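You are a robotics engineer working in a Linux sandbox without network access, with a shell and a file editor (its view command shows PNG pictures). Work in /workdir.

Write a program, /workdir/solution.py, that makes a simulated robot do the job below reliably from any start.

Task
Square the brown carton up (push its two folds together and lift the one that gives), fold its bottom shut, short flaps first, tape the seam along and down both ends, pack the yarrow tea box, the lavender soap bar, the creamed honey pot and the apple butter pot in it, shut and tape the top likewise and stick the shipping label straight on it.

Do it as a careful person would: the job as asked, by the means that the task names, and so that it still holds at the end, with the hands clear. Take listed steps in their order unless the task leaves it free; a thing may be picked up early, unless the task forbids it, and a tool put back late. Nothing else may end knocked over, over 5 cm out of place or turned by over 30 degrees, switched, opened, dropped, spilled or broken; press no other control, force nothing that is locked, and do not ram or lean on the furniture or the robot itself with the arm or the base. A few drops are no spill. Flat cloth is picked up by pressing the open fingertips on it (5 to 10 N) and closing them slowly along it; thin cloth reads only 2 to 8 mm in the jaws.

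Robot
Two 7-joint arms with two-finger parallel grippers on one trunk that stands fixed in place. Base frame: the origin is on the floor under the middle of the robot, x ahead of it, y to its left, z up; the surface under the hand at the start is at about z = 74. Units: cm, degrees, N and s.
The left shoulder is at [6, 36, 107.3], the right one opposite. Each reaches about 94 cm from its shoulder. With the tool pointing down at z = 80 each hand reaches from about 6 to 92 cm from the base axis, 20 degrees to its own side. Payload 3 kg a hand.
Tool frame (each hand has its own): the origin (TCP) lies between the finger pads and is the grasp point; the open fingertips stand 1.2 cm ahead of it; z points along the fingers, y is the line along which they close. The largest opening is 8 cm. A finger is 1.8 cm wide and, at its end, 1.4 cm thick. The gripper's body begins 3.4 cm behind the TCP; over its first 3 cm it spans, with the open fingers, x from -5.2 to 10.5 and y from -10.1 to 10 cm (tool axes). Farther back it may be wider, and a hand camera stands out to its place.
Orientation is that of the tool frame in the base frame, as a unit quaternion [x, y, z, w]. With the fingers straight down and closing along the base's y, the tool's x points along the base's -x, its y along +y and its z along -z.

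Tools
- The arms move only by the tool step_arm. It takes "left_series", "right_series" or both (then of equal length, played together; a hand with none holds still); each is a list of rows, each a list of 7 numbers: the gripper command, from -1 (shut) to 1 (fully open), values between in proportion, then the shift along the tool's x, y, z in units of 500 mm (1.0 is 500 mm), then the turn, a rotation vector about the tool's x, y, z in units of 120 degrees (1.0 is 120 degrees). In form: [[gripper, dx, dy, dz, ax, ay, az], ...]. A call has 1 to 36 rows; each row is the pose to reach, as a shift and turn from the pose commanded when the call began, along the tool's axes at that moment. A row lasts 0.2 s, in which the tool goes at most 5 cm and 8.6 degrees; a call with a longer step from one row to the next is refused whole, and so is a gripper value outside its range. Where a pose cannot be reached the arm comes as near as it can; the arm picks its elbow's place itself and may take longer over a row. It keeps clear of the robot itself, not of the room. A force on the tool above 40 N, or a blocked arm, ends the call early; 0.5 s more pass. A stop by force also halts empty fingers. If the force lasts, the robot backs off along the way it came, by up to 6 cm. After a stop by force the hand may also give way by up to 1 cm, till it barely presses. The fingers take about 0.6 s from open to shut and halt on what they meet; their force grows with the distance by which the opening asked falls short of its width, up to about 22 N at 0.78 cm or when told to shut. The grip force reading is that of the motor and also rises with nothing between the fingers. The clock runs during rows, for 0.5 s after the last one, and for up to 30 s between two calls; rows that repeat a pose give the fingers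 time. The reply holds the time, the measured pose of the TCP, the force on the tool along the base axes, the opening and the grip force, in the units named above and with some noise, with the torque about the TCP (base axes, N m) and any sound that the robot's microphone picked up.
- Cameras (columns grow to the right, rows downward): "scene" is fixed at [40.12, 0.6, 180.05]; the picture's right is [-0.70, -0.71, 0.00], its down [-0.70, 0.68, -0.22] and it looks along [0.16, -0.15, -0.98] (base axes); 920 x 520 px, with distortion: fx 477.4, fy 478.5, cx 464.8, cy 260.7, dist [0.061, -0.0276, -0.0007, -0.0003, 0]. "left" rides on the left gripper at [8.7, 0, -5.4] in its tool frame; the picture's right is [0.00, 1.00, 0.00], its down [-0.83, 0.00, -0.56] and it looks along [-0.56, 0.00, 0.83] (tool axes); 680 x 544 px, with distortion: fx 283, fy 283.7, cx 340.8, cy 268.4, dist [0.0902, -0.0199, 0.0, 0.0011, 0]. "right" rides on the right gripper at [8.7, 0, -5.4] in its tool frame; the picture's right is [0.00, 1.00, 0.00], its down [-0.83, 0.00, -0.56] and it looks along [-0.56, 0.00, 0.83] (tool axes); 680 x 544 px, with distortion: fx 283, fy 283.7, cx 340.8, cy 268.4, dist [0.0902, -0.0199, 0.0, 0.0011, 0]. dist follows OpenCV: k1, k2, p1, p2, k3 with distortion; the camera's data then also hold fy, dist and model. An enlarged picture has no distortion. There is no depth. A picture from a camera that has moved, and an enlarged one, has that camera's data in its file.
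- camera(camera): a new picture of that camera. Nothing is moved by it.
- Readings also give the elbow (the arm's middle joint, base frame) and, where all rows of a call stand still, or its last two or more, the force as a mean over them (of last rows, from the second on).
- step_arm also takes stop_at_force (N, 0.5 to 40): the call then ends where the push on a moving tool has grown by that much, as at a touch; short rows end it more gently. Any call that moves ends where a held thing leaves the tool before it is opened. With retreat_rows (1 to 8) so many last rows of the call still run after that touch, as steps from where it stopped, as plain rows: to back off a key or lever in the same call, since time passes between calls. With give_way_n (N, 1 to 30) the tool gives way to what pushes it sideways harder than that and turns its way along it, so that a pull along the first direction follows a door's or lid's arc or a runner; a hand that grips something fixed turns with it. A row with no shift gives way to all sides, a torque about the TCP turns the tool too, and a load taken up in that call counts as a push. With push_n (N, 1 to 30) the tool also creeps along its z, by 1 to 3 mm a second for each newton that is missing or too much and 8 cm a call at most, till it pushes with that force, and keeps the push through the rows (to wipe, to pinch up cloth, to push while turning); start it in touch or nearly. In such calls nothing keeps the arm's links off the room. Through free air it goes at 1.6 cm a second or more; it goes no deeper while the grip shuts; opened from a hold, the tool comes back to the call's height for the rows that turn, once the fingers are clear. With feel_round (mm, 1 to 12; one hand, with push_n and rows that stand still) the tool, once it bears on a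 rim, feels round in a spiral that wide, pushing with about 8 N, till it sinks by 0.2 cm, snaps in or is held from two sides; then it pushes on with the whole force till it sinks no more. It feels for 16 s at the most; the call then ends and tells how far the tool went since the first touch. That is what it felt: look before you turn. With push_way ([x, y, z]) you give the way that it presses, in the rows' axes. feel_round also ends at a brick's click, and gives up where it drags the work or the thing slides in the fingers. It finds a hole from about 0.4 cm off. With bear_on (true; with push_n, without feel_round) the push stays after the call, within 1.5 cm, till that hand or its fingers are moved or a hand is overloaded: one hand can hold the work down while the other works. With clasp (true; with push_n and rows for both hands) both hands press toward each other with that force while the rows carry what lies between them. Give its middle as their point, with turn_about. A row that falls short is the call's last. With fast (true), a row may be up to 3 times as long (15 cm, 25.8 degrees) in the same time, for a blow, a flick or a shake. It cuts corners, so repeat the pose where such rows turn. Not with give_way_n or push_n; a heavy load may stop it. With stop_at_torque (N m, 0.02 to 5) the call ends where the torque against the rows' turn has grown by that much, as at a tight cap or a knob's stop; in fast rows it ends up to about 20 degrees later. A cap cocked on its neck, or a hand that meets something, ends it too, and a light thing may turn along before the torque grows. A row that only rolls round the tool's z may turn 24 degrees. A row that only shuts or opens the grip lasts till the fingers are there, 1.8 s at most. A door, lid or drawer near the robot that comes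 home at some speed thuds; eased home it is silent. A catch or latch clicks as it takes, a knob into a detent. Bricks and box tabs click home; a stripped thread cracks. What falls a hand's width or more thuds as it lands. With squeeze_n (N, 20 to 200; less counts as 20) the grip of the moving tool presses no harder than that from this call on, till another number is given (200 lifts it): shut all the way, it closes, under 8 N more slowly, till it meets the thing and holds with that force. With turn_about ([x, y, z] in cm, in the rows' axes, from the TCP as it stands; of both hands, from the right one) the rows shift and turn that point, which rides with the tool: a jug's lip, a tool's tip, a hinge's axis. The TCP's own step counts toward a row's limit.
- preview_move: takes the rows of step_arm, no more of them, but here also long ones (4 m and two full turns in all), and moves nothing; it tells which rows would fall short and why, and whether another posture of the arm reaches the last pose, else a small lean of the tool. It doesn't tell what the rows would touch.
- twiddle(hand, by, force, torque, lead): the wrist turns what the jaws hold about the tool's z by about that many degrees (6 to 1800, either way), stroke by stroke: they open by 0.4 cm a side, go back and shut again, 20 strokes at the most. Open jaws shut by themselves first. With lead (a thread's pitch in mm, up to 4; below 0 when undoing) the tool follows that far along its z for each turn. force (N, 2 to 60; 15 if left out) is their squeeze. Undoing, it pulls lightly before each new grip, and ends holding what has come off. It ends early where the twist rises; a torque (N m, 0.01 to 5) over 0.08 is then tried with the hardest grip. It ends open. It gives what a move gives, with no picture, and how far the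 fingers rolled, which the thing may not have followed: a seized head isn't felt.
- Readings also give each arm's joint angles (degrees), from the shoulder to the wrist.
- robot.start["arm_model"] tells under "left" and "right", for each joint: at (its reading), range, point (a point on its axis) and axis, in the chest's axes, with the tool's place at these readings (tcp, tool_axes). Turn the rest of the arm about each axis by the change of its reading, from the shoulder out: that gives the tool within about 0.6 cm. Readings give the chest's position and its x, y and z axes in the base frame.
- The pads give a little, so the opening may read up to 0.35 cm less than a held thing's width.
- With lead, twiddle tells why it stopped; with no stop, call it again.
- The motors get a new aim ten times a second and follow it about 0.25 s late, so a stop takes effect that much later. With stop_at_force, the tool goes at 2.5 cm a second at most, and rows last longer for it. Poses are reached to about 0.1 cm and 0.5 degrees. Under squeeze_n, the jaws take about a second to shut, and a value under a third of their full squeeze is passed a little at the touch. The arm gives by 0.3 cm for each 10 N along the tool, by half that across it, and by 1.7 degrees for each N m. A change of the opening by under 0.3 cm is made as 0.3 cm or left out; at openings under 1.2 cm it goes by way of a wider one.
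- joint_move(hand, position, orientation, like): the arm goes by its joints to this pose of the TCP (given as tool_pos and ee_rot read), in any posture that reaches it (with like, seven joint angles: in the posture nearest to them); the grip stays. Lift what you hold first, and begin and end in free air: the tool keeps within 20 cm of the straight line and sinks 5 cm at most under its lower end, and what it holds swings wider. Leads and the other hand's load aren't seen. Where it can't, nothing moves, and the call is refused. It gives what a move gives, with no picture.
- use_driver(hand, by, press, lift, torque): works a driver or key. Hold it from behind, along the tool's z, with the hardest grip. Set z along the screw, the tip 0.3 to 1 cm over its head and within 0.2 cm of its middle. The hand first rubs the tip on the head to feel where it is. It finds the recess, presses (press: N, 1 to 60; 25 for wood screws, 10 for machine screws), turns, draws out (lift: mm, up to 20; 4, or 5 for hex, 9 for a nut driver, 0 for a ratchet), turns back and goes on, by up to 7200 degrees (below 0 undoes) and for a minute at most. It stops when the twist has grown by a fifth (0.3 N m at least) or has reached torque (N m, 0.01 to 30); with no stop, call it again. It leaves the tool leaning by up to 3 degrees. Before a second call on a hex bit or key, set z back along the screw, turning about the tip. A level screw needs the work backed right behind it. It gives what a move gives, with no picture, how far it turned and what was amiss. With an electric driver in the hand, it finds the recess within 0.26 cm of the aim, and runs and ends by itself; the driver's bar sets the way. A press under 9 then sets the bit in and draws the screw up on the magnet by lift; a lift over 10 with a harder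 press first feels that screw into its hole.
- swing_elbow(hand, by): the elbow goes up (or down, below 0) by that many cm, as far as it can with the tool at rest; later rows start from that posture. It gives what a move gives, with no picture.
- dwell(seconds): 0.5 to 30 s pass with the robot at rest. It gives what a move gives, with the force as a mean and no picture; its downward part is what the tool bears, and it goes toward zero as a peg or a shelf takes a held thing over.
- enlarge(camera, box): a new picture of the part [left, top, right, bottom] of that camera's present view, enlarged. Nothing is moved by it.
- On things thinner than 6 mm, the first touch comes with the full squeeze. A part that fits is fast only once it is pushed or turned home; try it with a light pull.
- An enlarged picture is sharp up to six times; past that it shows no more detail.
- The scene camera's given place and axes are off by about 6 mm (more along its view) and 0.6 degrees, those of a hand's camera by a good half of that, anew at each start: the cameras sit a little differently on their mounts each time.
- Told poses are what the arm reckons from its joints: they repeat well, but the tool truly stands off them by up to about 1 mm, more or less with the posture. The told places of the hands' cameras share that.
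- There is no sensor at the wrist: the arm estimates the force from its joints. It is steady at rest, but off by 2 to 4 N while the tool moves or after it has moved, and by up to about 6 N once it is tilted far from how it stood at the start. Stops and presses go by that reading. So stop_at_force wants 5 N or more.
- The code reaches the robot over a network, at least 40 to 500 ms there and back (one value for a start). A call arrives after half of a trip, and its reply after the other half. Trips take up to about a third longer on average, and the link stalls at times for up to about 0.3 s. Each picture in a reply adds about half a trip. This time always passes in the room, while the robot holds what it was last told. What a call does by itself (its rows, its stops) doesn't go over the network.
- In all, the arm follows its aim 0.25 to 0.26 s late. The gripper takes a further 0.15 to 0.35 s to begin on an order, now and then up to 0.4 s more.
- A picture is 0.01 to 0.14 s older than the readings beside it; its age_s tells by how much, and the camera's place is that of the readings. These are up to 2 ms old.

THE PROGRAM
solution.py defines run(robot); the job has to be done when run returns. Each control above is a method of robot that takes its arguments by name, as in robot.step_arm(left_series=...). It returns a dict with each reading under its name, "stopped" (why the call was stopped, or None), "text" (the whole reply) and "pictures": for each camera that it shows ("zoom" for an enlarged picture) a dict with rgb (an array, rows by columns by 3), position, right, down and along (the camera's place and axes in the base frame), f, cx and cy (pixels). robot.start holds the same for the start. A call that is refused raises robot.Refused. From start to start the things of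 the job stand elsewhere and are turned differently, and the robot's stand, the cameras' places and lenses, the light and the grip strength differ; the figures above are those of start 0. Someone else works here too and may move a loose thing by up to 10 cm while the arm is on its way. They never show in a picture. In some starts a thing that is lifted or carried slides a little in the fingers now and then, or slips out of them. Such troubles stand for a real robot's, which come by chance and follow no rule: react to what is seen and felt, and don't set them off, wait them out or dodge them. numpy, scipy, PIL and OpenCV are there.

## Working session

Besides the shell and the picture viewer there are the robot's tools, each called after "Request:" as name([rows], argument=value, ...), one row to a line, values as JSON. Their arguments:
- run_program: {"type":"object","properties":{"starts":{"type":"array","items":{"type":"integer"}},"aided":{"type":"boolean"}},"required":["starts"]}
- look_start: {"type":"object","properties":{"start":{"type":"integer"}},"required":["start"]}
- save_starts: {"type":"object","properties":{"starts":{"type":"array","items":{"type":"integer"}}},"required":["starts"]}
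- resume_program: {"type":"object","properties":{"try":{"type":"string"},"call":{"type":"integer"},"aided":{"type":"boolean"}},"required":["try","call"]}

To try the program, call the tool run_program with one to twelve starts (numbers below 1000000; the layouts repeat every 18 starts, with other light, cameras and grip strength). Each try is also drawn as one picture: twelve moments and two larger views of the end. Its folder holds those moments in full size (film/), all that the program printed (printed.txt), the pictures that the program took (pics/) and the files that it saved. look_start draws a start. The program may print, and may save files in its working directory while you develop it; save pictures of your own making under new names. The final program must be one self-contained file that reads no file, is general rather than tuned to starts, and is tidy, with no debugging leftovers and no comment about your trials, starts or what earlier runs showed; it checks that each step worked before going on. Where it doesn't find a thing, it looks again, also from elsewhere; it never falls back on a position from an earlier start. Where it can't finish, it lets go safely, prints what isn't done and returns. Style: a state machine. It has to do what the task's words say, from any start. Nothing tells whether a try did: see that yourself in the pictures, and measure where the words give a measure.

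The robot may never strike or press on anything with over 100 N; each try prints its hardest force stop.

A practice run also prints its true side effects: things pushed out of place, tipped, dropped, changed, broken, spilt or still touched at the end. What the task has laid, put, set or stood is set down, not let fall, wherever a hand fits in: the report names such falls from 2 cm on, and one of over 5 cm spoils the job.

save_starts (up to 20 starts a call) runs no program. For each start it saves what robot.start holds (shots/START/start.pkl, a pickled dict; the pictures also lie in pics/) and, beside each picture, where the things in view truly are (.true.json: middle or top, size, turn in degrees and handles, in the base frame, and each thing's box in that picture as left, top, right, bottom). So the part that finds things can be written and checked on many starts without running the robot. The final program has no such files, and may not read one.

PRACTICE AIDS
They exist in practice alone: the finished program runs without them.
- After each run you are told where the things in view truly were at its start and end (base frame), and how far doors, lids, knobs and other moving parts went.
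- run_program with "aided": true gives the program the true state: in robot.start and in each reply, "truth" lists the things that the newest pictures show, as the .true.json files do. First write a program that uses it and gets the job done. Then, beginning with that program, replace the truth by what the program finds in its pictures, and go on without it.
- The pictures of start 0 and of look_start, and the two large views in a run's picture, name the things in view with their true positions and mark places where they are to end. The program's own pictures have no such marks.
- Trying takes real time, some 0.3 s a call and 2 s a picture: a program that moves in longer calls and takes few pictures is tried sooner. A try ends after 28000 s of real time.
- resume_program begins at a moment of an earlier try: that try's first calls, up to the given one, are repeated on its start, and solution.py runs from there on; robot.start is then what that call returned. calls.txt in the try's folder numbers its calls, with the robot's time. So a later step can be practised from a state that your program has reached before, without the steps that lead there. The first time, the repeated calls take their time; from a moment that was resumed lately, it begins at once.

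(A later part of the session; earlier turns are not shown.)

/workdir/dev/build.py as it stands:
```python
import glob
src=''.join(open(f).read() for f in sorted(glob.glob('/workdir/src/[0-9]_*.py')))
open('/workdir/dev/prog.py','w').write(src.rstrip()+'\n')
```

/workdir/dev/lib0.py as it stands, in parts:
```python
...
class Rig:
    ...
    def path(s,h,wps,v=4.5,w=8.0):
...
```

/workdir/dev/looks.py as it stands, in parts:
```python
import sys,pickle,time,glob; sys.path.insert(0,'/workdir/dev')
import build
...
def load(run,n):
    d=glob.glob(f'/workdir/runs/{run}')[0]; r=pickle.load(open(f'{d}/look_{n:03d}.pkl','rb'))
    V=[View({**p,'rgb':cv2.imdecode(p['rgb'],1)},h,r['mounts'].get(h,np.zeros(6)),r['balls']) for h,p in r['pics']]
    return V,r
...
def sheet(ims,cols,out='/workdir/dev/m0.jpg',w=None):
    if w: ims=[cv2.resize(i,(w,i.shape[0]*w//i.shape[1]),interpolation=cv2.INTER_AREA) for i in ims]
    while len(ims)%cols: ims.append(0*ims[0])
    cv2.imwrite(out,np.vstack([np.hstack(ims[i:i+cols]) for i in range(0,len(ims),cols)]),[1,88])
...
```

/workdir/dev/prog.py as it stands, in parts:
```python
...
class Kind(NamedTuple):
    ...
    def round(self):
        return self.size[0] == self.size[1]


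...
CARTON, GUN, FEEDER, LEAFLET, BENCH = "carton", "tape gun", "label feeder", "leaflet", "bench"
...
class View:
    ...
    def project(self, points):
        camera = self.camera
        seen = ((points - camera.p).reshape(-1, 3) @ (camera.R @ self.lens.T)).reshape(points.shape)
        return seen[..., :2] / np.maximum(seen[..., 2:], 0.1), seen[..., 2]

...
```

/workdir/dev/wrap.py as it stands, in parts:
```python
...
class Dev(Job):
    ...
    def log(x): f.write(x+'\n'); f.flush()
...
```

Request:
run_program(starts=[87,74,77,84,85,73,82,83], aided=true)

```text
start 87: the program ran to its end; ended at 1089 s after 446 calls; force stops 0; side effects: none; picture: runs/065_start87/film.png
truly, at the start (base frame, cm): brown carton middle [64.6, -17.5, 74.2], turned -88.0 degrees; yarrow tea box middle [78.6, -0.3, 75.8], turned 59.0 degrees; brown carton inside top [60.2, -17.7, 82.8], turned -88.0 degrees; lavender soap bar middle [89.5, -5.1, 75.3], turned 96.0 degrees; creamed honey pot middle [68.7, 6.1, 76.0], turned 107.0 degrees; apple butter pot middle [63.6, 22.1, 76.0], turned -81.0 degrees; shipping label middle [84.3, 13.4, 81.5], turned -76.0 degrees; brown carton back bottom flap middle [55.8, -34.8, 75.2], turned to 0.0 degrees (shut 90.0, open 0.0); brown carton back wall middle [65.2, -34.5, 75.2], turned to 178.0 degrees (shut 90.0, open 0.0); brown carton front bottom flap middle [55.2, -17.8, 74.2], turned to 0.0 degrees (shut 90.0, open 0.0); brown carton left bottom flap middle [55.5, -14.3, 74.9], turned to 0.0 degrees (shut 90.0, open 0.0); brown carton back top flap middle [74.6, -34.2, 75.2], turned to 0.0 degrees (shut 90.0, open 0.0); brown carton left wall middle [64.5, -14.0, 74.9], turned to 2.0 degrees (shut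 90.0, open 0.0); brown carton front top flap middle [74.0, -17.2, 74.2], turned to 0.0 degrees (shut 90.0, open 0.0); brown carton left top flap middle [73.5, -13.7, 74.9], turned to 0.0 degrees (shut 90.0, open 0.0); label feeder middle [86.9, 14.0, 77.7], turned -76.0 degrees
truly, at the end (base frame, cm): brown carton middle [58.3, -5.0, 79.2], turned 22.0 degrees; shipping label middle [60.6, -8.7, 84.5], turned -68.0 degrees; brown carton front top flap middle [59.9, -9.0, 84.3], turned to 90.3 degrees (shut 90.0, open 0.0); brown carton right top flap middle [69.0, -10.1, 83.9], turned to 90.0 degrees (shut 90.0, open 0.0)
truly, parts that move: brown carton back bottom flap turns from 90 (shut) to 0 (open) degrees: 0 at the start, -120.1 to 90.3 on the way, 90 at the end; brown carton back wall turns from 90 (shut) to 0 (open) degrees: 178 at the start, 45 to 178 on the way, 90.6 at the end; brown carton front bottom flap turns from 90 (shut) to 0 (open) degrees: 0 at the start, -115.1 to 90.3 on the way, 90 at the end; brown carton left bottom flap turns from 90 (shut) to 0 (open) degrees: 0 at the start, 0 to 145.4 on the way, 89.7 at the end; brown carton back top flap turns from 90 (shut) to 0 (open) degrees: 0 at the start, -119.5 to 90.3 on the way, 90.1 at the end; brown carton left wall turns from 90 (shut) to 0 (open) degrees: 2 at the start, 2 to 135 on the way, 89.4 at the end; brown carton front top flap turns from 90 (shut) to 0 (open) degrees: 0 at the start, -120.6 to 90.3 on the way, 90.3 at the end; brown carton left top flap turns from 90 (shut) to 0 (open) degrees: 0 at the start, -1.3 to 149.6 on the way, 90.3 at the end
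make_room: the creamed honey pot is in the way
make_room: the fingers missed their hold
make_room: the creamed honey pot is in the way

start 74: the program ran to its end; ended at 1025 s after 391 calls; force stops 0; side effects: none; picture: runs/065_start74/film.png
truly, at the start (base frame, cm): yarrow tea box middle [55.1, 5.5, 75.8], turned 154.0 degrees; brown carton inside top [51.3, -20.8, 82.8], turned -87.0 degrees; lavender soap bar middle [75.3, -8.5, 75.3], turned -45.0 degrees; creamed honey pot middle [45.3, 19.0, 76.0], turned 99.0 degrees; apple butter pot middle [54.7, 24.6, 76.0], turned 169.0 degrees; shipping label middle [74.2, 11.6, 81.5], turned -92.0 degrees; label feeder middle [76.8, 11.5, 77.7], turned -92.0 degrees; brown carton front bottom flap middle [46.3, -21.1, 74.2], turned to 0.0 degrees (shut 90.0, open 0.0); brown carton left bottom flap middle [46.5, -17.6, 74.9], turned to 0.0 degrees (shut 90.0, open 0.0); brown carton left wall middle [55.5, -17.1, 74.9], turned to 2.0 degrees (shut 90.0, open 0.0); brown carton back bottom flap middle [47.3, -38.1, 75.2], turned to 0.0 degrees (shut 90.0, open 0.0); brown carton back wall middle [56.7, -37.6, 75.2], turned to 178.0 degrees (shut 90.0, open 0.0); brown carton left top flap middle [64.5, -16.6, 74.9], turned to 0.0 degrees (shut 90.0, open 0.0); brown carton front top flap middle [65.1, -20.1, 74.2], turned to 0.0 degrees (shut 90.0, open 0.0); brown carton back top flap middle [66.0, -37.0, 75.2], turned to 0.0 degrees (shut 90.0, open 0.0); jar of damsons middle [97.0, 7.0, 82.2], turned -95.0 degrees
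truly, at the end (base frame, cm): brown carton middle [53.1, -13.1, 79.2], turned 22.0 degrees; shipping label middle [56.1, -16.7, 84.5], turned -68.0 degrees; brown carton back top flap middle [58.2, -25.1, 84.3], turned to 90.2 degrees (shut 90.0, open 0.0); brown carton left top flap middle [49.2, -24.1, 83.8], turned to 91.7 degrees (shut 90.0, open 0.0); red tape gun middle [60.2, -69.6, 76.9], turned 10.0 degrees; brown carton back wall middle [59.9, -29.1, 79.2], turned to 90.5 degrees (shut 90.0, open 0.0); label feeder middle [76.7, 11.5, 77.7], turned -92.0 degrees; brown carton left wall middle [45.2, -25.8, 79.2], turned to 89.5 degrees (shut 90.0, open 0.0)
truly, parts that move: brown carton front bottom flap turns from 90 (shut) to 0 (open) degrees: 0 at the start, -116.3 to 90.3 on the way, 90 at the end; brown carton left bottom flap turns from 90 (shut) to 0 (open) degrees: 0 at the start, 0 to 147.8 on the way, 89.7 at the end; brown carton left wall turns from 90 (shut) to 0 (open) degrees: 2 at the start, 2 to 135 on the way, 89.5 at the end; brown carton back bottom flap turns from 90 (shut) to 0 (open) degrees: 0 at the start, -121.1 to 90.3 on the way, 90 at the end; brown carton back wall turns from 90 (shut) to 0 (open) degrees: 178 at the start, 45 to 178 on the way, 90.5 at the end; brown carton left top flap turns from 90 (shut) to 0 (open) degrees: 0 at the start, -2.7 to 151.7 on the way, 91.7 at the end; brown carton front top flap turns from 90 (shut) to 0 (open) degrees: 0 at the start, -122.7 to 90.4 on the way, 90.3 at the end; brown carton back top flap turns from 90 (shut) to 0 (open) degrees: 0 at the start, -121.7 to 90.3 on the way, 90.2 at the end
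pack: the yarrow tea box is in the way
pack: a thing has slipped out of the fingers
pack: the creamed honey pot has moved
pack: the creamed honey pot has moved

start 77: the program ran to its end; ended at 922 s after 391 calls; force stops 0; side effects: none; picture: runs/065_start77/film.png
truly, at the start (base frame, cm): brown carton middle [71.5, -13.3, 74.2], turned -92.0 degrees; yarrow tea box middle [65.4, 6.7, 75.8], turned -138.0 degrees; brown carton inside top [67.0, -13.1, 82.8], turned -92.0 degrees; lavender soap bar middle [77.8, 8.4, 75.3], turned 158.0 degrees; creamed honey pot middle [59.5, 16.3, 76.0], turned 4.0 degrees; apple butter pot middle [67.4, 19.3, 76.0], turned -19.0 degrees; shipping label middle [89.0, 8.6, 81.5], turned -98.0 degrees; brown carton front bottom flap middle [62.1, -12.9, 74.2], turned to 0.0 degrees (shut 90.0, open 0.0); brown carton back bottom flap middle [61.4, -29.9, 75.2], turned to 0.0 degrees (shut 90.0, open 0.0); brown carton left bottom flap middle [62.7, -9.4, 74.9], turned to 0.0 degrees (shut 90.0, open 0.0); brown carton back wall middle [70.8, -30.3, 75.2], turned to 178.0 degrees (shut 90.0, open 0.0); brown carton left wall middle [71.6, -9.8, 74.9], turned to 2.0 degrees (shut 90.0, open 0.0); brown carton front top flap middle [80.9, -13.7, 74.2], turned to 0.0 degrees (shut 90.0, open 0.0); brown carton left top flap middle [80.6, -10.2, 74.9], turned to 0.0 degrees (shut 90.0, open 0.0); brown carton back top flap middle [80.2, -30.7, 75.2], turned to 0.0 degrees (shut 90.0, open 0.0)
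truly, at the end (base frame, cm): brown carton middle [59.1, -8.5, 79.2], turned 21.0 degrees; shipping label middle [60.6, -12.7, 84.5], turned -69.0 degrees; brown carton back top flap middle [63.2, -20.8, 84.3], turned to 90.1 degrees (shut 90.0, open 0.0); brown carton left top flap middle [54.6, -19.6, 83.8], turned to 91.2 degrees (shut 90.0, open 0.0); brown carton front top flap middle [60.6, -12.5, 84.3], turned to 90.3 degrees (shut 90.0, open 0.0); brown carton back wall middle [64.7, -24.9, 79.2], turned to 88.4 degrees (shut 90.0, open 0.0); red tape gun middle [75.4, -64.5, 76.9], turned 10.0 degrees
truly, parts that move: brown carton front bottom flap turns from 90 (shut) to 0 (open) degrees: 0 at the start, -115.5 to 90.4 on the way, 90 at the end; brown carton back bottom flap turns from 90 (shut) to 0 (open) degrees: 0 at the start, -121.1 to 90.3 on the way, 90 at the end; brown carton left bottom flap turns from 90 (shut) to 0 (open) degrees: 0 at the start, 0 to 149.8 on the way, 89.7 at the end; brown carton back wall turns from 90 (shut) to 0 (open) degrees: 178 at the start, 45 to 178 on the way, 88.4 at the end; brown carton left wall turns from 90 (shut) to 0 (open) degrees: 2 at the start, 2 to 135 on the way, 91.6 at the end; brown carton front top flap turns from 90 (shut) to 0 (open) degrees: 0 at the start, -122.3 to 90.3 on the way, 90.3 at the end; brown carton left top flap turns from 90 (shut) to 0 (open) degrees: 0 at the start, 0 to 151 on the way, 91.2 at the end; brown carton back top flap turns from 90 (shut) to 0 (open) degrees: 0 at the start, -119.9 to 90.3 on the way, 90.1 at the end
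pack: the creamed honey pot has moved
tape: a thing has slipped out of the fingers

start 84: the program ran to its end; ended at 1077 s after 430 calls; force stops 0; side effects: none; picture: runs/065_start84/film.png
truly, at the start (base frame, cm): brown carton middle [56.0, -21.5, 74.2], turned -90.0 degrees; yarrow tea box middle [61.5, -0.4, 75.8], turned 109.0 degrees; brown carton inside top [51.5, -21.5, 82.8], turned -90.0 degrees; lavender soap bar middle [62.2, 11.8, 75.3], turned 166.0 degrees; creamed honey pot middle [52.1, 19.8, 76.0], turned 59.0 degrees; apple butter pot middle [44.7, 0.2, 76.0], turned -135.0 degrees; shipping label middle [73.0, 8.0, 81.5], turned -90.0 degrees; label feeder middle [75.6, 8.0, 77.7], turned -90.0 degrees; brown carton back bottom flap middle [46.6, -38.5, 75.2], turned to 0.0 degrees (shut 90.0, open 0.0); brown carton front bottom flap middle [46.6, -21.5, 74.2], turned to 0.0 degrees (shut 90.0, open 0.0); brown carton left bottom flap middle [47.0, -18.0, 74.9], turned to 0.0 degrees (shut 90.0, open 0.0); brown carton back wall middle [56.0, -38.5, 75.2], turned to 178.0 degrees (shut 90.0, open 0.0); brown carton left wall middle [56.0, -18.0, 74.9], turned to 2.0 degrees (shut 90.0, open 0.0); brown carton back top flap middle [65.4, -38.5, 75.2], turned to 0.0 degrees (shut 90.0, open 0.0); brown carton front top flap middle [65.4, -21.5, 74.2], turned to 0.0 degrees (shut 90.0, open 0.0); brown carton left top flap middle [65.0, -18.0, 74.9], turned to 0.0 degrees (shut 90.0, open 0.0)
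truly, at the end (base frame, cm): brown carton middle [52.2, -15.8, 79.2], turned 21.0 degrees; creamed honey pot middle [57.2, -29.1, 76.4], turned -100.0 degrees; apple butter pot middle [57.2, -28.7, 80.5], turned -54.0 degrees; shipping label middle [73.0, 8.0, 81.5], turned -90.0 degrees; brown carton back top flap middle [57.6, -29.4, 87.6], turned to 39.9 degrees (shut 90.0, open 0.0); brown carton left top flap middle [48.1, -26.8, 83.7], turned to 92.8 degrees (shut 90.0, open 0.0); brown carton back wall middle [58.6, -32.0, 79.2], turned to 90.4 degrees (shut 90.0, open 0.0); brown carton front top flap middle [53.3, -18.6, 87.4], turned to 43.3 degrees (shut 90.0, open 0.0); brown carton left wall middle [44.1, -28.4, 79.2], turned to 89.6 degrees (shut 90.0, open 0.0); label feeder middle [75.6, 8.0, 77.7], turned -90.0 degrees; brown carton right top flap middle [62.8, -21.1, 84.0], turned to 88.4 degrees (shut 90.0, open 0.0)
truly, parts that move: brown carton back bottom flap turns from 90 (shut) to 0 (open) degrees: 0 at the start, -121.5 to 90.5 on the way, 90 at the end; brown carton front bottom flap turns from 90 (shut) to 0 (open) degrees: 0 at the start, -121.4 to 90.6 on the way, 90.1 at the end; brown carton left bottom flap turns from 90 (shut) to 0 (open) degrees: 0 at the start, 0 to 147.1 on the way, 89.8 at the end; brown carton back wall turns from 90 (shut) to 0 (open) degrees: 178 at the start, 45 to 178 on the way, 90.4 at the end; brown carton left wall turns from 90 (shut) to 0 (open) degrees: 2 at the start, 2 to 135 on the way, 89.6 at the end; brown carton back top flap turns from 90 (shut) to 0 (open) degrees: 0 at the start, -126.5 to 90.3 on the way, 39.9 at the end; brown carton front top flap turns from 90 (shut) to 0 (open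) degrees: 0 at the start, -117.2 to 90.3 on the way, 43.3 at the end; brown carton left top flap turns from 90 (shut) to 0 (open) degrees: 0 at the start, -1.5 to 153.4 on the way, 92.8 at the end
make_room: a thing has slipped out of the fingers
tape: a thing has slipped out of the fingers
pack: a thing has slipped out of the fingers
pack: the lavender soap bar is in the way
tape: the tape gun is not in sight
tape: the tape gun is not in sight
tape: the tape gun is not in sight
tape: the tape gun is not in sight
Not done: shutting and taping its top
Not done: sticking the label on straight

start 85: the program ran to its end; ended at 896 s after 371 calls; force stops 0; side effects: none; picture: runs/065_start85/film.png
truly, at the start (base frame, cm): brown carton middle [59.0, -11.0, 74.2], turned -104.0 degrees; yarrow tea box middle [61.0, 12.0, 75.8], turned 104.0 degrees; brown carton inside top [54.6, -10.0, 82.8], turned -104.0 degrees; lavender soap bar middle [61.5, 25.7, 75.3], turned 85.0 degrees; creamed honey pot middle [46.9, 29.4, 76.0], turned 174.0 degrees; apple butter pot middle [47.5, 10.1, 76.0], turned 73.0 degrees; shipping label middle [73.0, 18.0, 81.5], turned -90.0 degrees; brown carton back wall middle [55.0, -27.5, 75.2], turned to 178.0 degrees (shut 90.0, open 0.0); brown carton back top flap middle [64.1, -29.7, 75.2], turned to 0.0 degrees (shut 90.0, open 0.0); brown carton back bottom flap middle [45.9, -25.4, 75.2], turned to 0.0 degrees (shut 90.0, open 0.0); brown carton front top flap middle [68.1, -13.2, 74.2], turned to 0.0 degrees (shut 90.0, open 0.0); brown carton left wall middle [59.8, -7.6, 74.9], turned to 2.0 degrees (shut 90.0, open 0.0); brown carton left top flap middle [68.5, -9.7, 74.9], turned to 0.0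 degrees (shut 90.0, open 0.0); brown carton front bottom flap middle [49.8, -8.8, 74.2], turned to 0.0 degrees (shut 90.0, open 0.0); brown carton left bottom flap middle [51.0, -5.5, 74.9], turned to 0.0 degrees (shut 90.0, open 0.0); carton leaflet middle [90.9, -20.0, 87.3], turned -90.0 degrees
truly, at the end (base frame, cm): brown carton middle [53.3, -12.7, 79.2], turned 21.0 degrees; shipping label middle [56.1, -16.5, 84.5], turned -69.0 degrees; red tape gun middle [60.5, -59.5, 76.9], turned 11.0 degrees; brown carton back top flap middle [58.4, -24.7, 84.3], turned to 90.1 degrees (shut 90.0, open 0.0); brown carton left top flap middle [49.2, -23.4, 83.8], turned to 91.4 degrees (shut 90.0, open 0.0); brown carton back wall middle [60.0, -28.8, 79.2], turned to 91.7 degrees (shut 90.0, open 0.0); label feeder middle [75.6, 18.0, 77.7], turned -90.0 degrees; brown carton left wall middle [45.3, -25.1, 79.2], turned to 88.3 degrees (shut 90.0, open 0.0)
truly, parts that move: brown carton back wall turns from 90 (shut) to 0 (open) degrees: 178 at the start, 45 to 178 on the way, 91.7 at the end; brown carton back top flap turns from 90 (shut) to 0 (open) degrees: 0 at the start, -119.3 to 90.3 on the way, 90.1 at the end; brown carton back bottom flap turns from 90 (shut) to 0 (open) degrees: 0 at the start, -121.4 to 90.3 on the way, 90 at the end; brown carton front top flap turns from 90 (shut) to 0 (open) degrees: 0 at the start, -122 to 90.3 on the way, 90.3 at the end; brown carton left wall turns from 90 (shut) to 0 (open) degrees: 2 at the start, 2 to 135 on the way, 88.3 at the end; brown carton left top flap turns from 90 (shut) to 0 (open) degrees: 0 at the start, 0 to 151.4 on the way, 91.4 at the end; brown carton front bottom flap turns from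 90 (shut) to 0 (open) degrees: 0 at the start, -119.9 to 90.3 on the way, 90 at the end; brown carton left bottom flap turns from 90 (shut) to 0 (open) degrees: 0 at the start, 0 to 148.4 on the way, 89.7 at the end
pack: the creamed honey pot has moved

start 73: the program ran to its end; ended at 1034 s after 359 calls; force stops 0; side effects: none; picture: runs/065_start73/film.png
truly, at the start (base frame, cm): brown carton middle [51.5, -18.8, 74.2], turned -82.0 degrees; yarrow tea box middle [70.3, -6.6, 75.8], turned 137.0 degrees; brown carton inside top [47.1, -19.4, 82.8], turned -82.0 degrees; lavender soap bar middle [57.5, 16.4, 75.3], turned -48.0 degrees; creamed honey pot middle [46.9, 6.4, 76.0], turned -151.0 degrees; apple butter pot middle [44.4, 19.4, 76.0], turned -18.0 degrees; shipping label middle [74.9, 18.7, 81.5], turned -59.0 degrees; label feeder middle [77.1, 20.0, 77.7], turned -59.0 degrees; brown carton back top flap middle [63.3, -34.2, 75.2], turned to 0.0 degrees (shut 90.0, open 0.0); brown carton back wall middle [54.0, -35.6, 75.2], turned to 178.0 degrees (shut 90.0, open 0.0); brown carton back bottom flap middle [44.7, -37.0, 75.2], turned to 0.0 degrees (shut 90.0, open 0.0); brown carton front top flap middle [60.8, -17.4, 74.2], turned to 0.0 degrees (shut 90.0, open 0.0); jar of damsons middle [97.0, 17.0, 82.2], turned -95.0 degrees; brown carton left top flap middle [59.9, -14.0, 74.9], turned to 0.0 degrees (shut 90.0, open 0.0); brown carton left wall middle [51.0, -15.3, 74.9], turned to 2.0 degrees (shut 90.0, open 0.0); carton leaflet middle [91.0, -26.4, 87.3], turned -93.0 degrees
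truly, at the end (base frame, cm): brown carton middle [56.0, -15.9, 79.2], turned 21.0 degrees; shipping label middle [58.3, -19.7, 84.5], turned -69.0 degrees; red tape gun middle [60.3, -59.7, 76.9], turned 10.0 degrees; brown carton back top flap middle [61.0, -28.0, 84.3], turned to 90.2 degrees (shut 90.0, open 0.0); brown carton left top flap middle [51.9, -26.8, 83.7], turned to 93.2 degrees (shut 90.0, open 0.0); brown carton back wall middle [62.6, -32.0, 79.2], turned to 91.1 degrees (shut 90.0, open 0.0); brown carton left wall middle [48.0, -28.4, 79.2], turned to 88.9 degrees (shut 90.0, open 0.0); label feeder middle [77.1, 20.0, 77.7], turned -59.0 degrees; brown carton front top flap middle [57.6, -20.0, 84.3], turned to 90.3 degrees (shut 90.0, open 0.0); brown carton right top flap middle [66.6, -21.1, 83.8], turned to 90.9 degrees (shut 90.0, open 0.0)
truly, parts that move: brown carton back top flap turns from 90 (shut) to 0 (open) degrees: 0 at the start, -125.7 to 90.3 on the way, 90.2 at the end; brown carton back wall turns from 90 (shut) to 0 (open) degrees: 178 at the start, 45 to 178 on the way, 91.1 at the end; brown carton back bottom flap turns from 90 (shut) to 0 (open) degrees: 0 at the start, -117.9 to 90.3 on the way, 90 at the end; brown carton front top flap turns from 90 (shut) to 0 (open) degrees: 0 at the start, -117.2 to 90.4 on the way, 90.3 at the end; brown carton left top flap turns from 90 (shut) to 0 (open) degrees: 0 at the start, 0 to 154 on the way, 93.2 at the end; brown carton left wall turns from 90 (shut) to 0 (open) degrees: 2 at the start, 2 to 135 on the way, 88.9 at the end; brown carton front bottom flap turns from 90 (shut) to 0 (open) degrees: 0 at the start, -116.7 to 90.4 on the way, 90 at the end; brown carton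 right wall turns from 90 (shut) to 0 (open) degrees: 2 at the start, 2 to 135 on the way, 88.9 at the end

start 82: the program ran to its end; ended at 1171 s after 402 calls; force stops 0; side effects: none; picture: runs/065_start82/film.png
truly, at the start (base frame, cm): brown carton middle [51.9, -9.4, 74.2], turned -76.0 degrees; yarrow tea box middle [66.8, 28.4, 75.8], turned 173.0 degrees; brown carton inside top [47.5, -10.5, 82.8], turned -76.0 degrees; lavender soap bar middle [58.1, 17.6, 75.3], turned -165.0 degrees; creamed honey pot middle [44.5, 11.7, 76.0], turned -168.0 degrees; apple butter pot middle [46.5, 28.1, 76.0], turned 136.0 degrees; shipping label middle [77.3, 21.2, 81.5], turned -92.0 degrees; brown carton back wall middle [56.1, -25.8, 75.2], turned to 178.0 degrees (shut 90.0, open 0.0); brown carton back top flap middle [65.2, -23.5, 75.2], turned to 0.0 degrees (shut 90.0, open 0.0); brown carton back bottom flap middle [47.0, -28.1, 75.2], turned to 0.0 degrees (shut 90.0, open 0.0); brown carton front top flap middle [60.9, -7.0, 74.2], turned to 0.0 degrees (shut 90.0, open 0.0); brown carton left wall middle [51.0, -6.0, 74.9], turned to 2.0 degrees (shut 90.0, open 0.0); brown carton left top flap middle [59.7, -3.7, 74.9], turned to 0.0 degrees (shut 90.0, open 0.0); brown carton front bottom flap middle [42.8, -11.7, 74.2], turned to 0.0 degrees (shut 90.0, open 0.0); brown carton left bottom flap middle [42.3, -8.2, 74.9], turned to 0.0 degrees (shut 90.0, open 0.0); carton leaflet middle [89.2, -14.9, 87.3], turned -81.0 degrees
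truly, at the end (base frame, cm): brown carton middle [55.6, -15.6, 79.2], turned 21.0 degrees; shipping label middle [58.2, -19.4, 84.5], turned -69.0 degrees; red tape gun middle [60.3, -54.6, 76.9], turned 10.0 degrees; brown carton back top flap middle [60.7, -27.7, 84.3], turned to 90.1 degrees (shut 90.0, open 0.0); brown carton left top flap middle [51.5, -26.4, 83.8], turned to 91.5 degrees (shut 90.0, open 0.0); brown carton back wall middle [62.2, -31.7, 79.2], turned to 91.3 degrees (shut 90.0, open 0.0); brown carton left wall middle [47.5, -28.1, 79.2], turned to 88.7 degrees (shut 90.0, open 0.0); brown carton front top flap middle [57.2, -19.7, 84.3], turned to 90.3 degrees (shut 90.0, open 0.0); label feeder middle [79.9, 21.1, 77.7], turned -92.0 degrees; brown carton right top flap middle [66.3, -20.9, 83.9], turned to 90.3 degrees (shut 90.0, open 0.0)
truly, parts that move: brown carton back wall turns from 90 (shut) to 0 (open) degrees: 178 at the start, 45 to 178 on the way, 91.3 at the end; brown carton back top flap turns from 90 (shut) to 0 (open) degrees: 0 at the start, -114.6 to 90.3 on the way, 90.1 at the end; brown carton back bottom flap turns from 90 (shut) to 0 (open) degrees: 0 at the start, -121 to 90.3 on the way, 90 at the end; brown carton front top flap turns from 90 (shut) to 0 (open) degrees: 0 at the start, -122.4 to 90.3 on the way, 90.3 at the end; brown carton left wall turns from 90 (shut) to 0 (open) degrees: 2 at the start, 2 to 135 on the way, 88.7 at the end; brown carton left top flap turns from 90 (shut) to 0 (open) degrees: 0 at the start, -1.3 to 151.2 on the way, 91.5 at the end; brown carton front bottom flap turns from 90 (shut) to 0 (open) degrees: 0 at the start, -121.7 to 90.3 on the way, 90 at the end; brown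 carton left bottom flap turns from 90 (shut) to 0 (open) degrees: 0 at the start, 0 to 148.8 on the way, 89.7 at the end
tape: a thing has slipped out of the fingers
pack: a thing has slipped out of the fingers

start 83: the program ran to its end; ended at 956 s after 361 calls; force stops 0; side effects: none; picture: runs/065_start83/film.png
truly, at the start (base frame, cm): brown carton middle [58.7, -9.7, 74.2], turned -85.0 degrees; yarrow tea box middle [61.8, 33.3, 75.8], turned 178.0 degrees; brown carton inside top [54.3, -10.1, 82.8], turned -85.0 degrees; lavender soap bar middle [71.1, 12.4, 75.3], turned 124.0 degrees; creamed honey pot middle [52.0, 14.6, 76.0], turned 72.0 degrees; apple butter pot middle [50.4, 30.9, 76.0], turned 98.0 degrees; shipping label middle [85.3, 16.8, 81.5], turned -74.0 degrees; brown carton back bottom flap middle [50.7, -27.4, 75.2], turned to 0.0 degrees (shut 90.0, open 0.0); brown carton back wall middle [60.1, -26.7, 75.2], turned to 178.0 degrees (shut 90.0, open 0.0); brown carton front bottom flap middle [49.4, -10.5, 74.2], turned to 0.0 degrees (shut 90.0, open 0.0); brown carton back top flap middle [69.4, -25.9, 75.2], turned to 0.0 degrees (shut 90.0, open 0.0); brown carton left bottom flap middle [49.5, -7.0, 74.9], turned to 0.0 degrees (shut 90.0, open 0.0); brown carton left wall middle [58.4, -6.2, 74.9], turned to 2.0 degrees (shut 90.0, open 0.0); brown carton front top flap middle [68.1, -9.0, 74.2], turned to 0.0 degrees (shut 90.0, open 0.0); brown carton left top flap middle [67.4, -5.5, 74.9], turned to 0.0 degrees (shut 90.0, open 0.0); label feeder middle [87.8, 17.5, 77.7], turned -74.0 degrees
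truly, at the end (base frame, cm): brown carton middle [53.0, -15.7, 79.2], turned 22.0 degrees; shipping label middle [56.0, -19.4, 84.6], turned -69.0 degrees; brown carton back top flap middle [58.2, -27.7, 84.3], turned to 90.1 degrees (shut 90.0, open 0.0); red tape gun middle [65.4, -54.6, 76.9], turned 10.0 degrees; brown carton left top flap middle [49.0, -26.6, 83.8], turned to 91.2 degrees (shut 90.0, open 0.0); brown carton back wall middle [59.8, -31.7, 79.2], turned to 91.3 degrees (shut 90.0, open 0.0); brown carton left wall middle [45.1, -28.3, 79.2], turned to 88.7 degrees (shut 90.0, open 0.0); brown carton front top flap middle [54.6, -19.8, 84.3], turned to 90.3 degrees (shut 90.0, open 0.0); brown carton right top flap middle [63.7, -20.9, 83.9], turned to 90.8 degrees (shut 90.0, open 0.0)
truly, parts that move: brown carton back bottom flap turns from 90 (shut) to 0 (open) degrees: 0 at the start, -122.1 to 90.3 on the way, 90 at the end; brown carton back wall turns from 90 (shut) to 0 (open) degrees: 178 at the start, 45 to 178 on the way, 91.3 at the end; brown carton front bottom flap turns from 90 (shut) to 0 (open) degrees: 0 at the start, -121.3 to 90.3 on the way, 90 at the end; brown carton back top flap turns from 90 (shut) to 0 (open) degrees: 0 at the start, -126.4 to 90.3 on the way, 90.1 at the end; brown carton left bottom flap turns from 90 (shut) to 0 (open) degrees: 0 at the start, 0 to 149.4 on the way, 89.7 at the end; brown carton left wall turns from 90 (shut) to 0 (open) degrees: 2 at the start, 2 to 135 on the way, 88.7 at the end; brown carton front top flap turns from 90 (shut) to 0 (open) degrees: 0 at the start, -117.2 to 90.3 on the way, 90.3 at the end; brown carton left top flap turns from 90 (shut) to 0 (open) degrees: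 0 at the start, 0 to 151 on the way, 91.2 at the end
```

```bash
cd /workdir; for s in 84 87; do echo == $s; grep -v '^    #' runs/065_start$s/log.txt | grep -v '  plan' | awk '/^  look/ && !/BAD|LOST/ {next} {print}' | cut -c1-150 | tr '\n' ';' | sed 's/ call / /g; s/ real [0-9]*//g'; echo; done; for s in 74 77 85 73 82 83; do echo == $s; grep 'BAD\|LOST\|!!' runs/065_start$s/log.txt | cut -c1-150; done
```

```text
== 84
survey 0 t0;make_room 8 t11;  !! Lost: a thing has slipped out of the fingers;recover 18 t60;  find 5 carton lying sealed False seen 55.9 -21.5 -90.2 2 | true 56.0 -21.5 -90.0 3;make_room 30 t80;make_room 48 t118;make_room 64 t144;open_up 78 t167;square 87 t193;stand 99 t241;spread 109 t273;fold_short 121 t304;fold_long 131 t336;tape 141 t381;  !! Lost: a thing has slipped out of the fingers;recover 180 t487;  find 31 carton bottom up sealed True seen 58.7 -22.7 20.1 88 | true 59.0 -22.7 20.3 90;inspect 193 t506;  find 33 carton bottom up sealed True seen 58.8 -22.7 20.3 88 | true 59.0 -22.6 20.2 90;turn 202 t537;spread 212 t572;pack 226 t608;pack 246 t649;  !! Lost: a thing has slipped out of the fingers;recover 256 t666;  find 43 carton upright sealed False seen 53.3 -21.1 51.8 90 -74 -1 -68 0 | true 53.5 -21.1 51.9 90 -75 0 -69 -0;pack 266 t684;  !! Blocked: the lavender soap bar is in the way;make_room 266 t684;pack 275 t712;pack 294 t746;pack 312 t781;fold_short 331 t820;fold_long 341 t850;  look 58 carton seen 55.4 -23.9 21.3 90 40 85 43 86 | true 55.4 -23.9 21.4 90 40 88 43 93 | 8s BAD;tape 352 t895;  look 59 carton seen 55.4 -23.9 21.3 90 40 85 43 86 | true 55.4 -23.9 21.5 90 40 88 43 93 | 6s LOST BAD;  look 59 tape g seen 60.5 -69.5 10.3 | true 63.3 -82.9 1.0 | 6s LOST BAD;  !! Lost: the tape gun is not in sight;recover 360 t914;  find 61 carton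 upright sealed False seen 55.4 -23.9 21.0 90 38 86 44 89 | true 55.4 -23.9 21.4 90 40 88 43 93;tape 369 t928;  look 62 carton seen 55.4 -23.9 21.0 90 38 86 44 89 | true 55.4 -23.9 21.5 90 40 88 43 93 | 5s LOST BAD;  look 62 tape g seen 60.5 -69.5 10.3 | true 63.3 -82.9 1.0 | 5s LOST BAD;  !! Lost: the tape gun is not in sight;recover 377 t951;  find 65 carton upright sealed False seen 55.3 -23.9 21.0 90 38 88 44 89 | true 55.4 -23.9 21.5 90 40 88 43 93;tape 390 t972;  look 66 carton seen 55.3 -23.9 21.0 90 38 88 44 89 | true 55.4 -23.9 21.6 90 40 88 43 93 | 4s LOST BAD;  look 66 tape g seen 60.5 -69.5 10.3 | true 63.3 -82.9 1.0 | 4s LOST BAD;  !! Lost: the tape gun is not in sight;recover 396 t997;  find 69 carton upright sealed False seen 55.3 -23.9 21.0 90 38 88 44 89 | true 55.4 -23.9 21.5 90 40 88 43 93;tape 409 t1017;  look 70 carton seen 55.3 -23.9 21.0 90 38 88 44 89 | true 55.4 -23.9 21.6 90 40 88 43 93 | 4s LOST BAD;  look 70 tape g seen 60.5 -69.5 10.3 | true 63.3 -82.9 1.0 | 4s LOST BAD;  !! Lost: the tape gun is not in sight;recover 415 t1040;  find 73 carton upright sealed False seen 55.4 -23.9 21.1 90 38 88 44 88 | true 55.4 -23.9 21.5 90 40 88 43 93;finish 428 t1060;end 430 t1077;
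== 87
survey 0 t0;make_room 8 t11;make_room 17 t57;make_room 35 t88;  !! Blocked: the creamed honey pot is in the way;make_room 35 t88;  !! Trouble: the fingers missed their hold;recover 42 t115;  find 10 carton lying sealed False seen 64.3 -17.7 -87.0 2 | true 64.3 -17.8 -87.1 3;make_room 55 t134;make_room 62 t162;make_room 68 t175;  !! Blocked: the creamed honey pot is in the way;make_room 68 t175;make_room 85 t203;lay_out 102 t231;open_up 113 t252;square 121 t275;stand 132 t320;spread 142 t350;fold_short 155 t381;fold_long 165 t413;tape 178 t461;inspect 220 t571;  find 39 carton bottom up sealed True seen 60.3 -13.7 20.6 88 | true 60.3 -13.7 20.4 90;turn 236 t598;spread 247 t641;pack 259 t674;pack 279 t717;pack 297 t749;pack 315 t780;fold_short 332 t808;fold_long 342 t837;tape 352 t879;inspect 392 t987;  find 64 carton upright sealed True seen 61.8 -13.0 21.3 90 | true 61.8 -13.0 21.4 91;stick 407 t1012;press 422 t1052;finish 444 t1083;end 446 t1089;
== 74
  look 9 carton seen 56.3 -28.7 -87.7 100 | true 56.3 -27.1 -87.7 93 | 7s BAD
  !! Blocked: the yarrow tea box is in the way
  !! Lost: a thing has slipped out of the fingers
  look 38 creame seen 54.9 24.6 74.0 | true 45.3 19.0 74.0 | 5s BAD
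  !! Moved: the creamed honey pot has moved
  !! Moved: the creamed honey pot has moved
== 77
  !! Moved: the creamed honey pot has moved
  !! Lost: a thing has slipped out of the fingers
== 85
  look 35 creame seen 47.6 21.8 74.0 | true 46.9 29.4 74.0 | 6s BAD
  !! Moved: the creamed honey pot has moved
== 73
  look 19 carton seen 60.6 -23.5 20.0 89 42 85 44 85 | true 60.6 -23.6 19.9 89 43 90 44 91 | 8s BAD
== 82
  look 9 carton seen 53.5 -12.7 -89.6 91 | true 53.5 -13.6 -89.7 94 | 6s BAD
  !! Lost: a thing has slipped out of the fingers
  !! Lost: a thing has slipped out of the fingers
== 83
```

View /workdir/runs/065_start84/film.png

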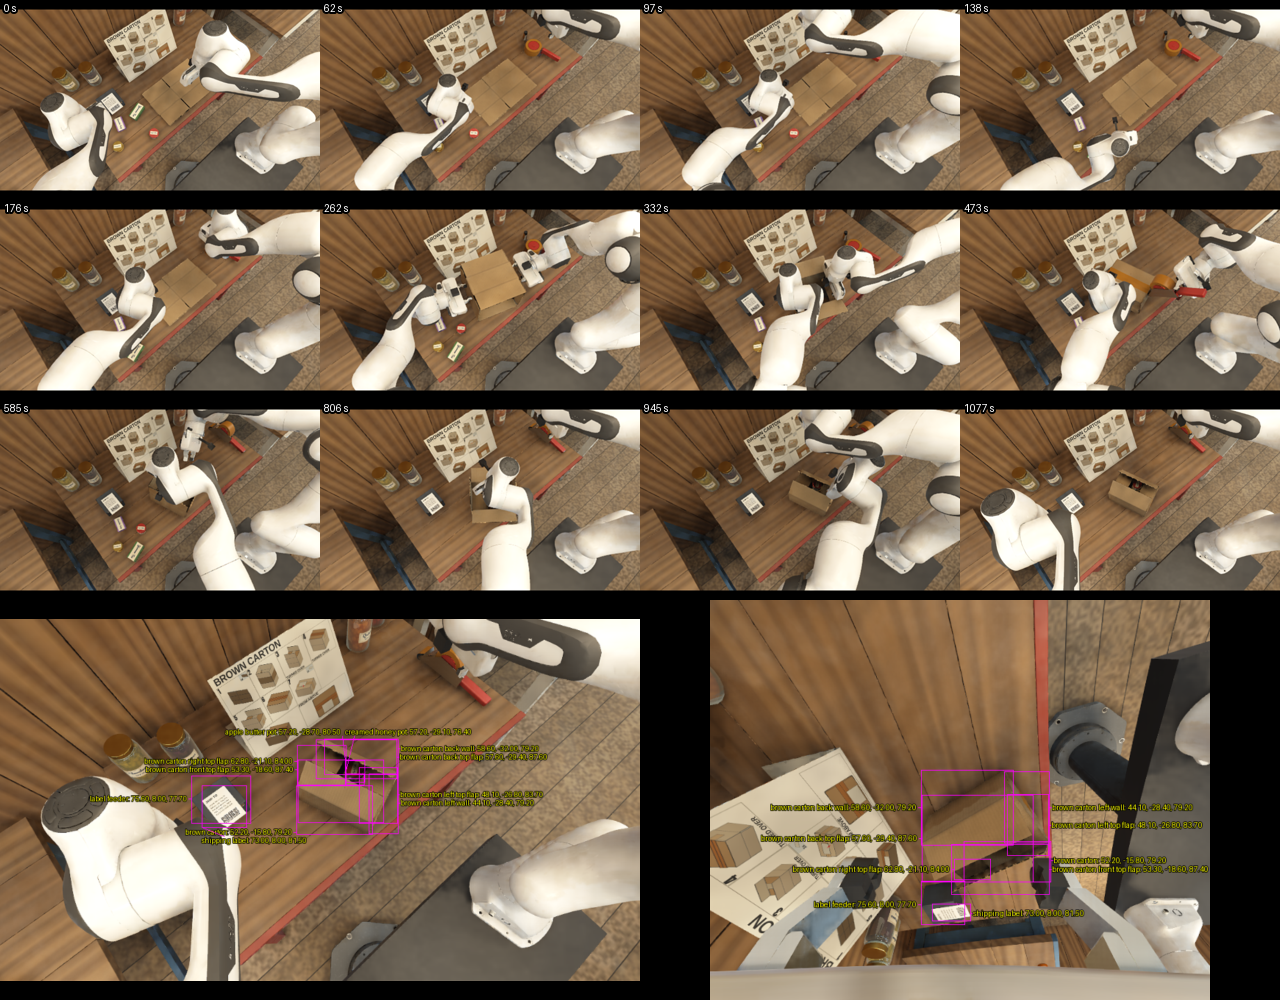

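```bash
cd /workdir; cat > dev/gv.py <<'EOF'
import sys; sys.path.insert(0,'/workdir/dev')
from looks import *
ims=[]
for a in sys.argv[1:]:
    run,n=a.split(':'); V,r=load(run,int(n)); t=r['T'].get('red tape gun'); 
    if not t: print(a,'no gun'); continue
    print(a,{k:v for k,v in t.items() if k not in('box','name')})
    for v in V:
        px,d=v.project(np.array([t['centre']]))
        if d[0]<0 or not(0<px[0,0]<680 and 0<px[0,1]<544): continue
        im=(cv2.cvtColor(v.lab,cv2.COLOR_Lab2BGR)*255).clip(0,255).astype(np.uint8); s=int(283*19/d[0])
        im=cv2.resize(cv2.getRectSubPix(im,(2*s,2*s),tuple(map(float,px[0]))),(420,420),interpolation=cv2.INTER_CUBIC); cv2.putText(im,f'{a} {v.hand}',(5,20),0,.6,(0,255,255),2); ims.append(im)
sheet(ims,3)
EOF
python3 dev/gv.py 065_start84:30 065_start84:31 065_start84:59 064_start81:21 064_start81:22 064_start81:23 064_start81:24
```

```text
065_start84:30 no gun
065_start84:31 no gun
065_start84:59 {'centre': [63.3, -82.9, 78.6], 'size': [30.7, 12.5, 5.8], 'yaw': 1.0, 'tilt': 90, 'foot_top_z': [70.6, 86.5], 'handles': [[54.2, -83.0, 75.8]]}
064_start81:21 {'centre': [65.4, -64.6, 76.9], 'size': [30.7, 12.5, 5.8], 'yaw': 10.0, 'tilt': 0, 'foot_top_z': [74.0, 79.8], 'handles': [[56.5, -67.9, 76.9]]}
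064_start81:22 {'centre': [62.6, -75.9, 76.7], 'size': [30.7, 12.5, 5.8], 'yaw': 44.0, 'tilt': 176, 'foot_top_z': [72.7, 80.8], 'handles': [[54.8, -81.1, 76.1]]}
064_start81:23 no gun
064_start81:24 {'centre': [62.6, -75.9, 76.7], 'size': [30.7, 12.5, 5.8], 'yaw': 44.0, 'tilt': 176, 'foot_top_z': [72.7, 80.8], 'handles': [[54.8, -81.1, 76.1]]}
```

View /workdir/dev/m0.jpg

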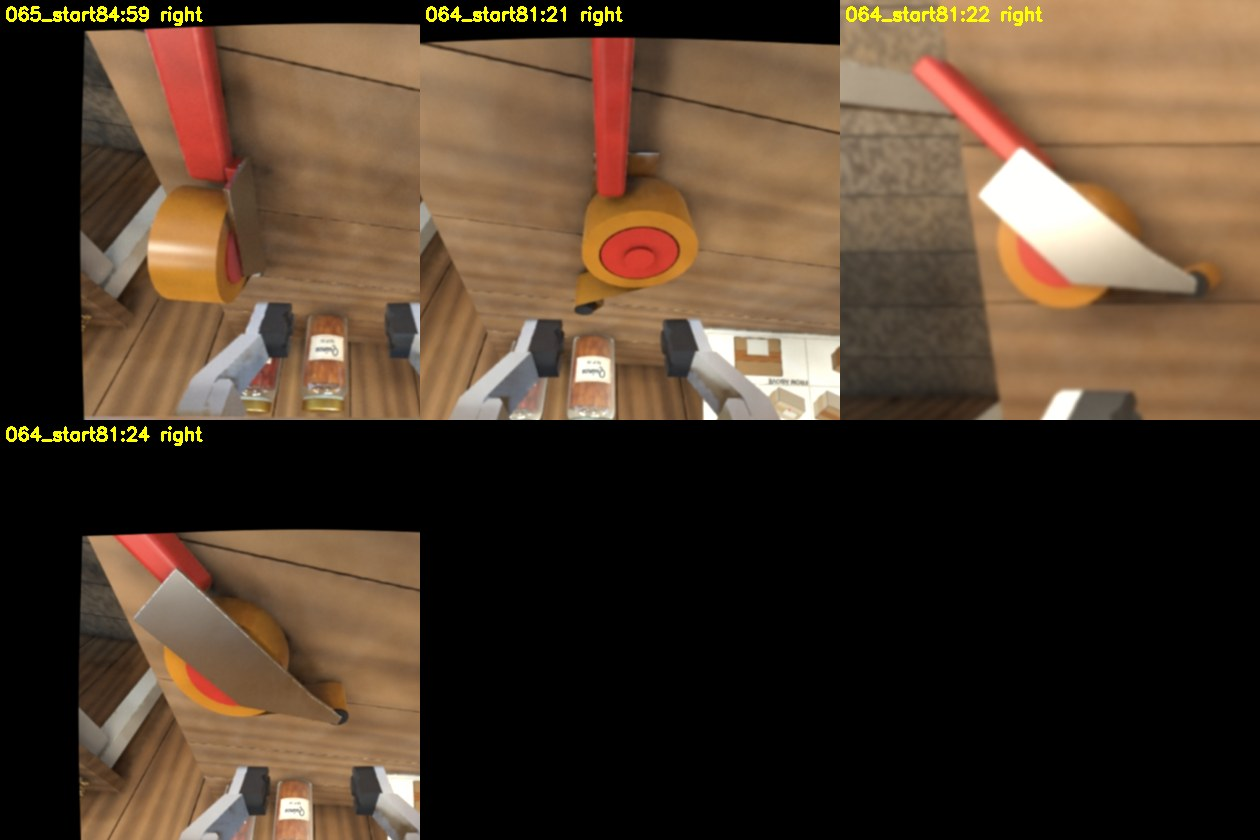

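```bash
cd /workdir; cat > dev/slips.py <<'EOF'
import sys,glob,re,pickle; sys.path.insert(0,'/workdir/dev')
from wrap import *
for d in sorted(glob.glob('runs/0[56]*_start*')):
    try: L=open(d+'/log.txt').read().splitlines()
    except: continue
    state=''
    for i,l in enumerate(L):
        if not l.startswith(' '): state=l.split()[0]
        if 'slipped' in l and state in('tape','put_gun_back'):
            n=int(L[i+1].split()[2]); 
            try: st=pickle.load(open(f'{d}/state_{n}.pkl','rb'))
            except Exception as e: print(d,'?',e); continue
            r=st['reading']; R=Rotation.from_quat(r['right_ee_rot']).as_matrix(); land=None
            for f in sorted(glob.glob(d+'/look_*.pkl')):
                k=pickle.load(open(f,'rb'))
                if k['call']>n and 'red tape gun' in k['T']: t=k['T']['red tape gun']; land=(t['centre'],t['yaw'],t['tilt']); break
            b=st['things'].get(BENCH)
            print(d[5:],n,L[i-1].split()[3],re.search(r'row \d+',L[i-1]) and re.search(r'row \d+',L[i-1])[0],np.round(r['right_tool_pos']),'u',np.round(-R[:,0],1),'->',land,'bench',round(b.x),round(b.y))
EOF
python3 dev/slips.py 2>&1 | tail -30; python3 dev/looks.py 065_start84 30:tape 31:tape
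```

```text
055_start49 138 r32 row 23 [ 57. -62. 104.] u [0.9 0.2 0.3] -> ([53.6, -65.7, 76.9], -9.0, 0) bench 37 40
055_start55 296 r32 row 30 [ 58. -62.  87.] u [0.9 0.2 0.3] -> ([61.7, -65.0, 78.6], 24.0, 90) bench 37 39
064_start74 112 l21r21 row 3 [ 59. -65. 109.] u [1.  0.  0.1] -> ([53.2, -67.8, 76.9], -27.0, 0) bench 37 29
064_start81 108 l21r21 row 5 [ 64. -57. 110.] u [ 1. -0.  0.] -> ([62.6, -75.9, 76.7], 44.0, 176) bench 42 35
065_start77 271 r15 row 10 [ 73. -67.  94.] u [0.9 0.2 0.3] -> ([72.9, -66.5, 76.9], 3.0, 0) bench 52 34
065_start82 91 r15 row 13 [ 57. -57. 101.] u [1.  0.2 0.3] -> ([56.9, -58.8, 76.9], 3.0, 0) bench 36 44
065_start84 180 r32 row 25 [ 57. -72.  99.] u [0.9 0.2 0.3] -> ([63.3, -82.9, 78.6], 1.0, 90) bench 37 29
```

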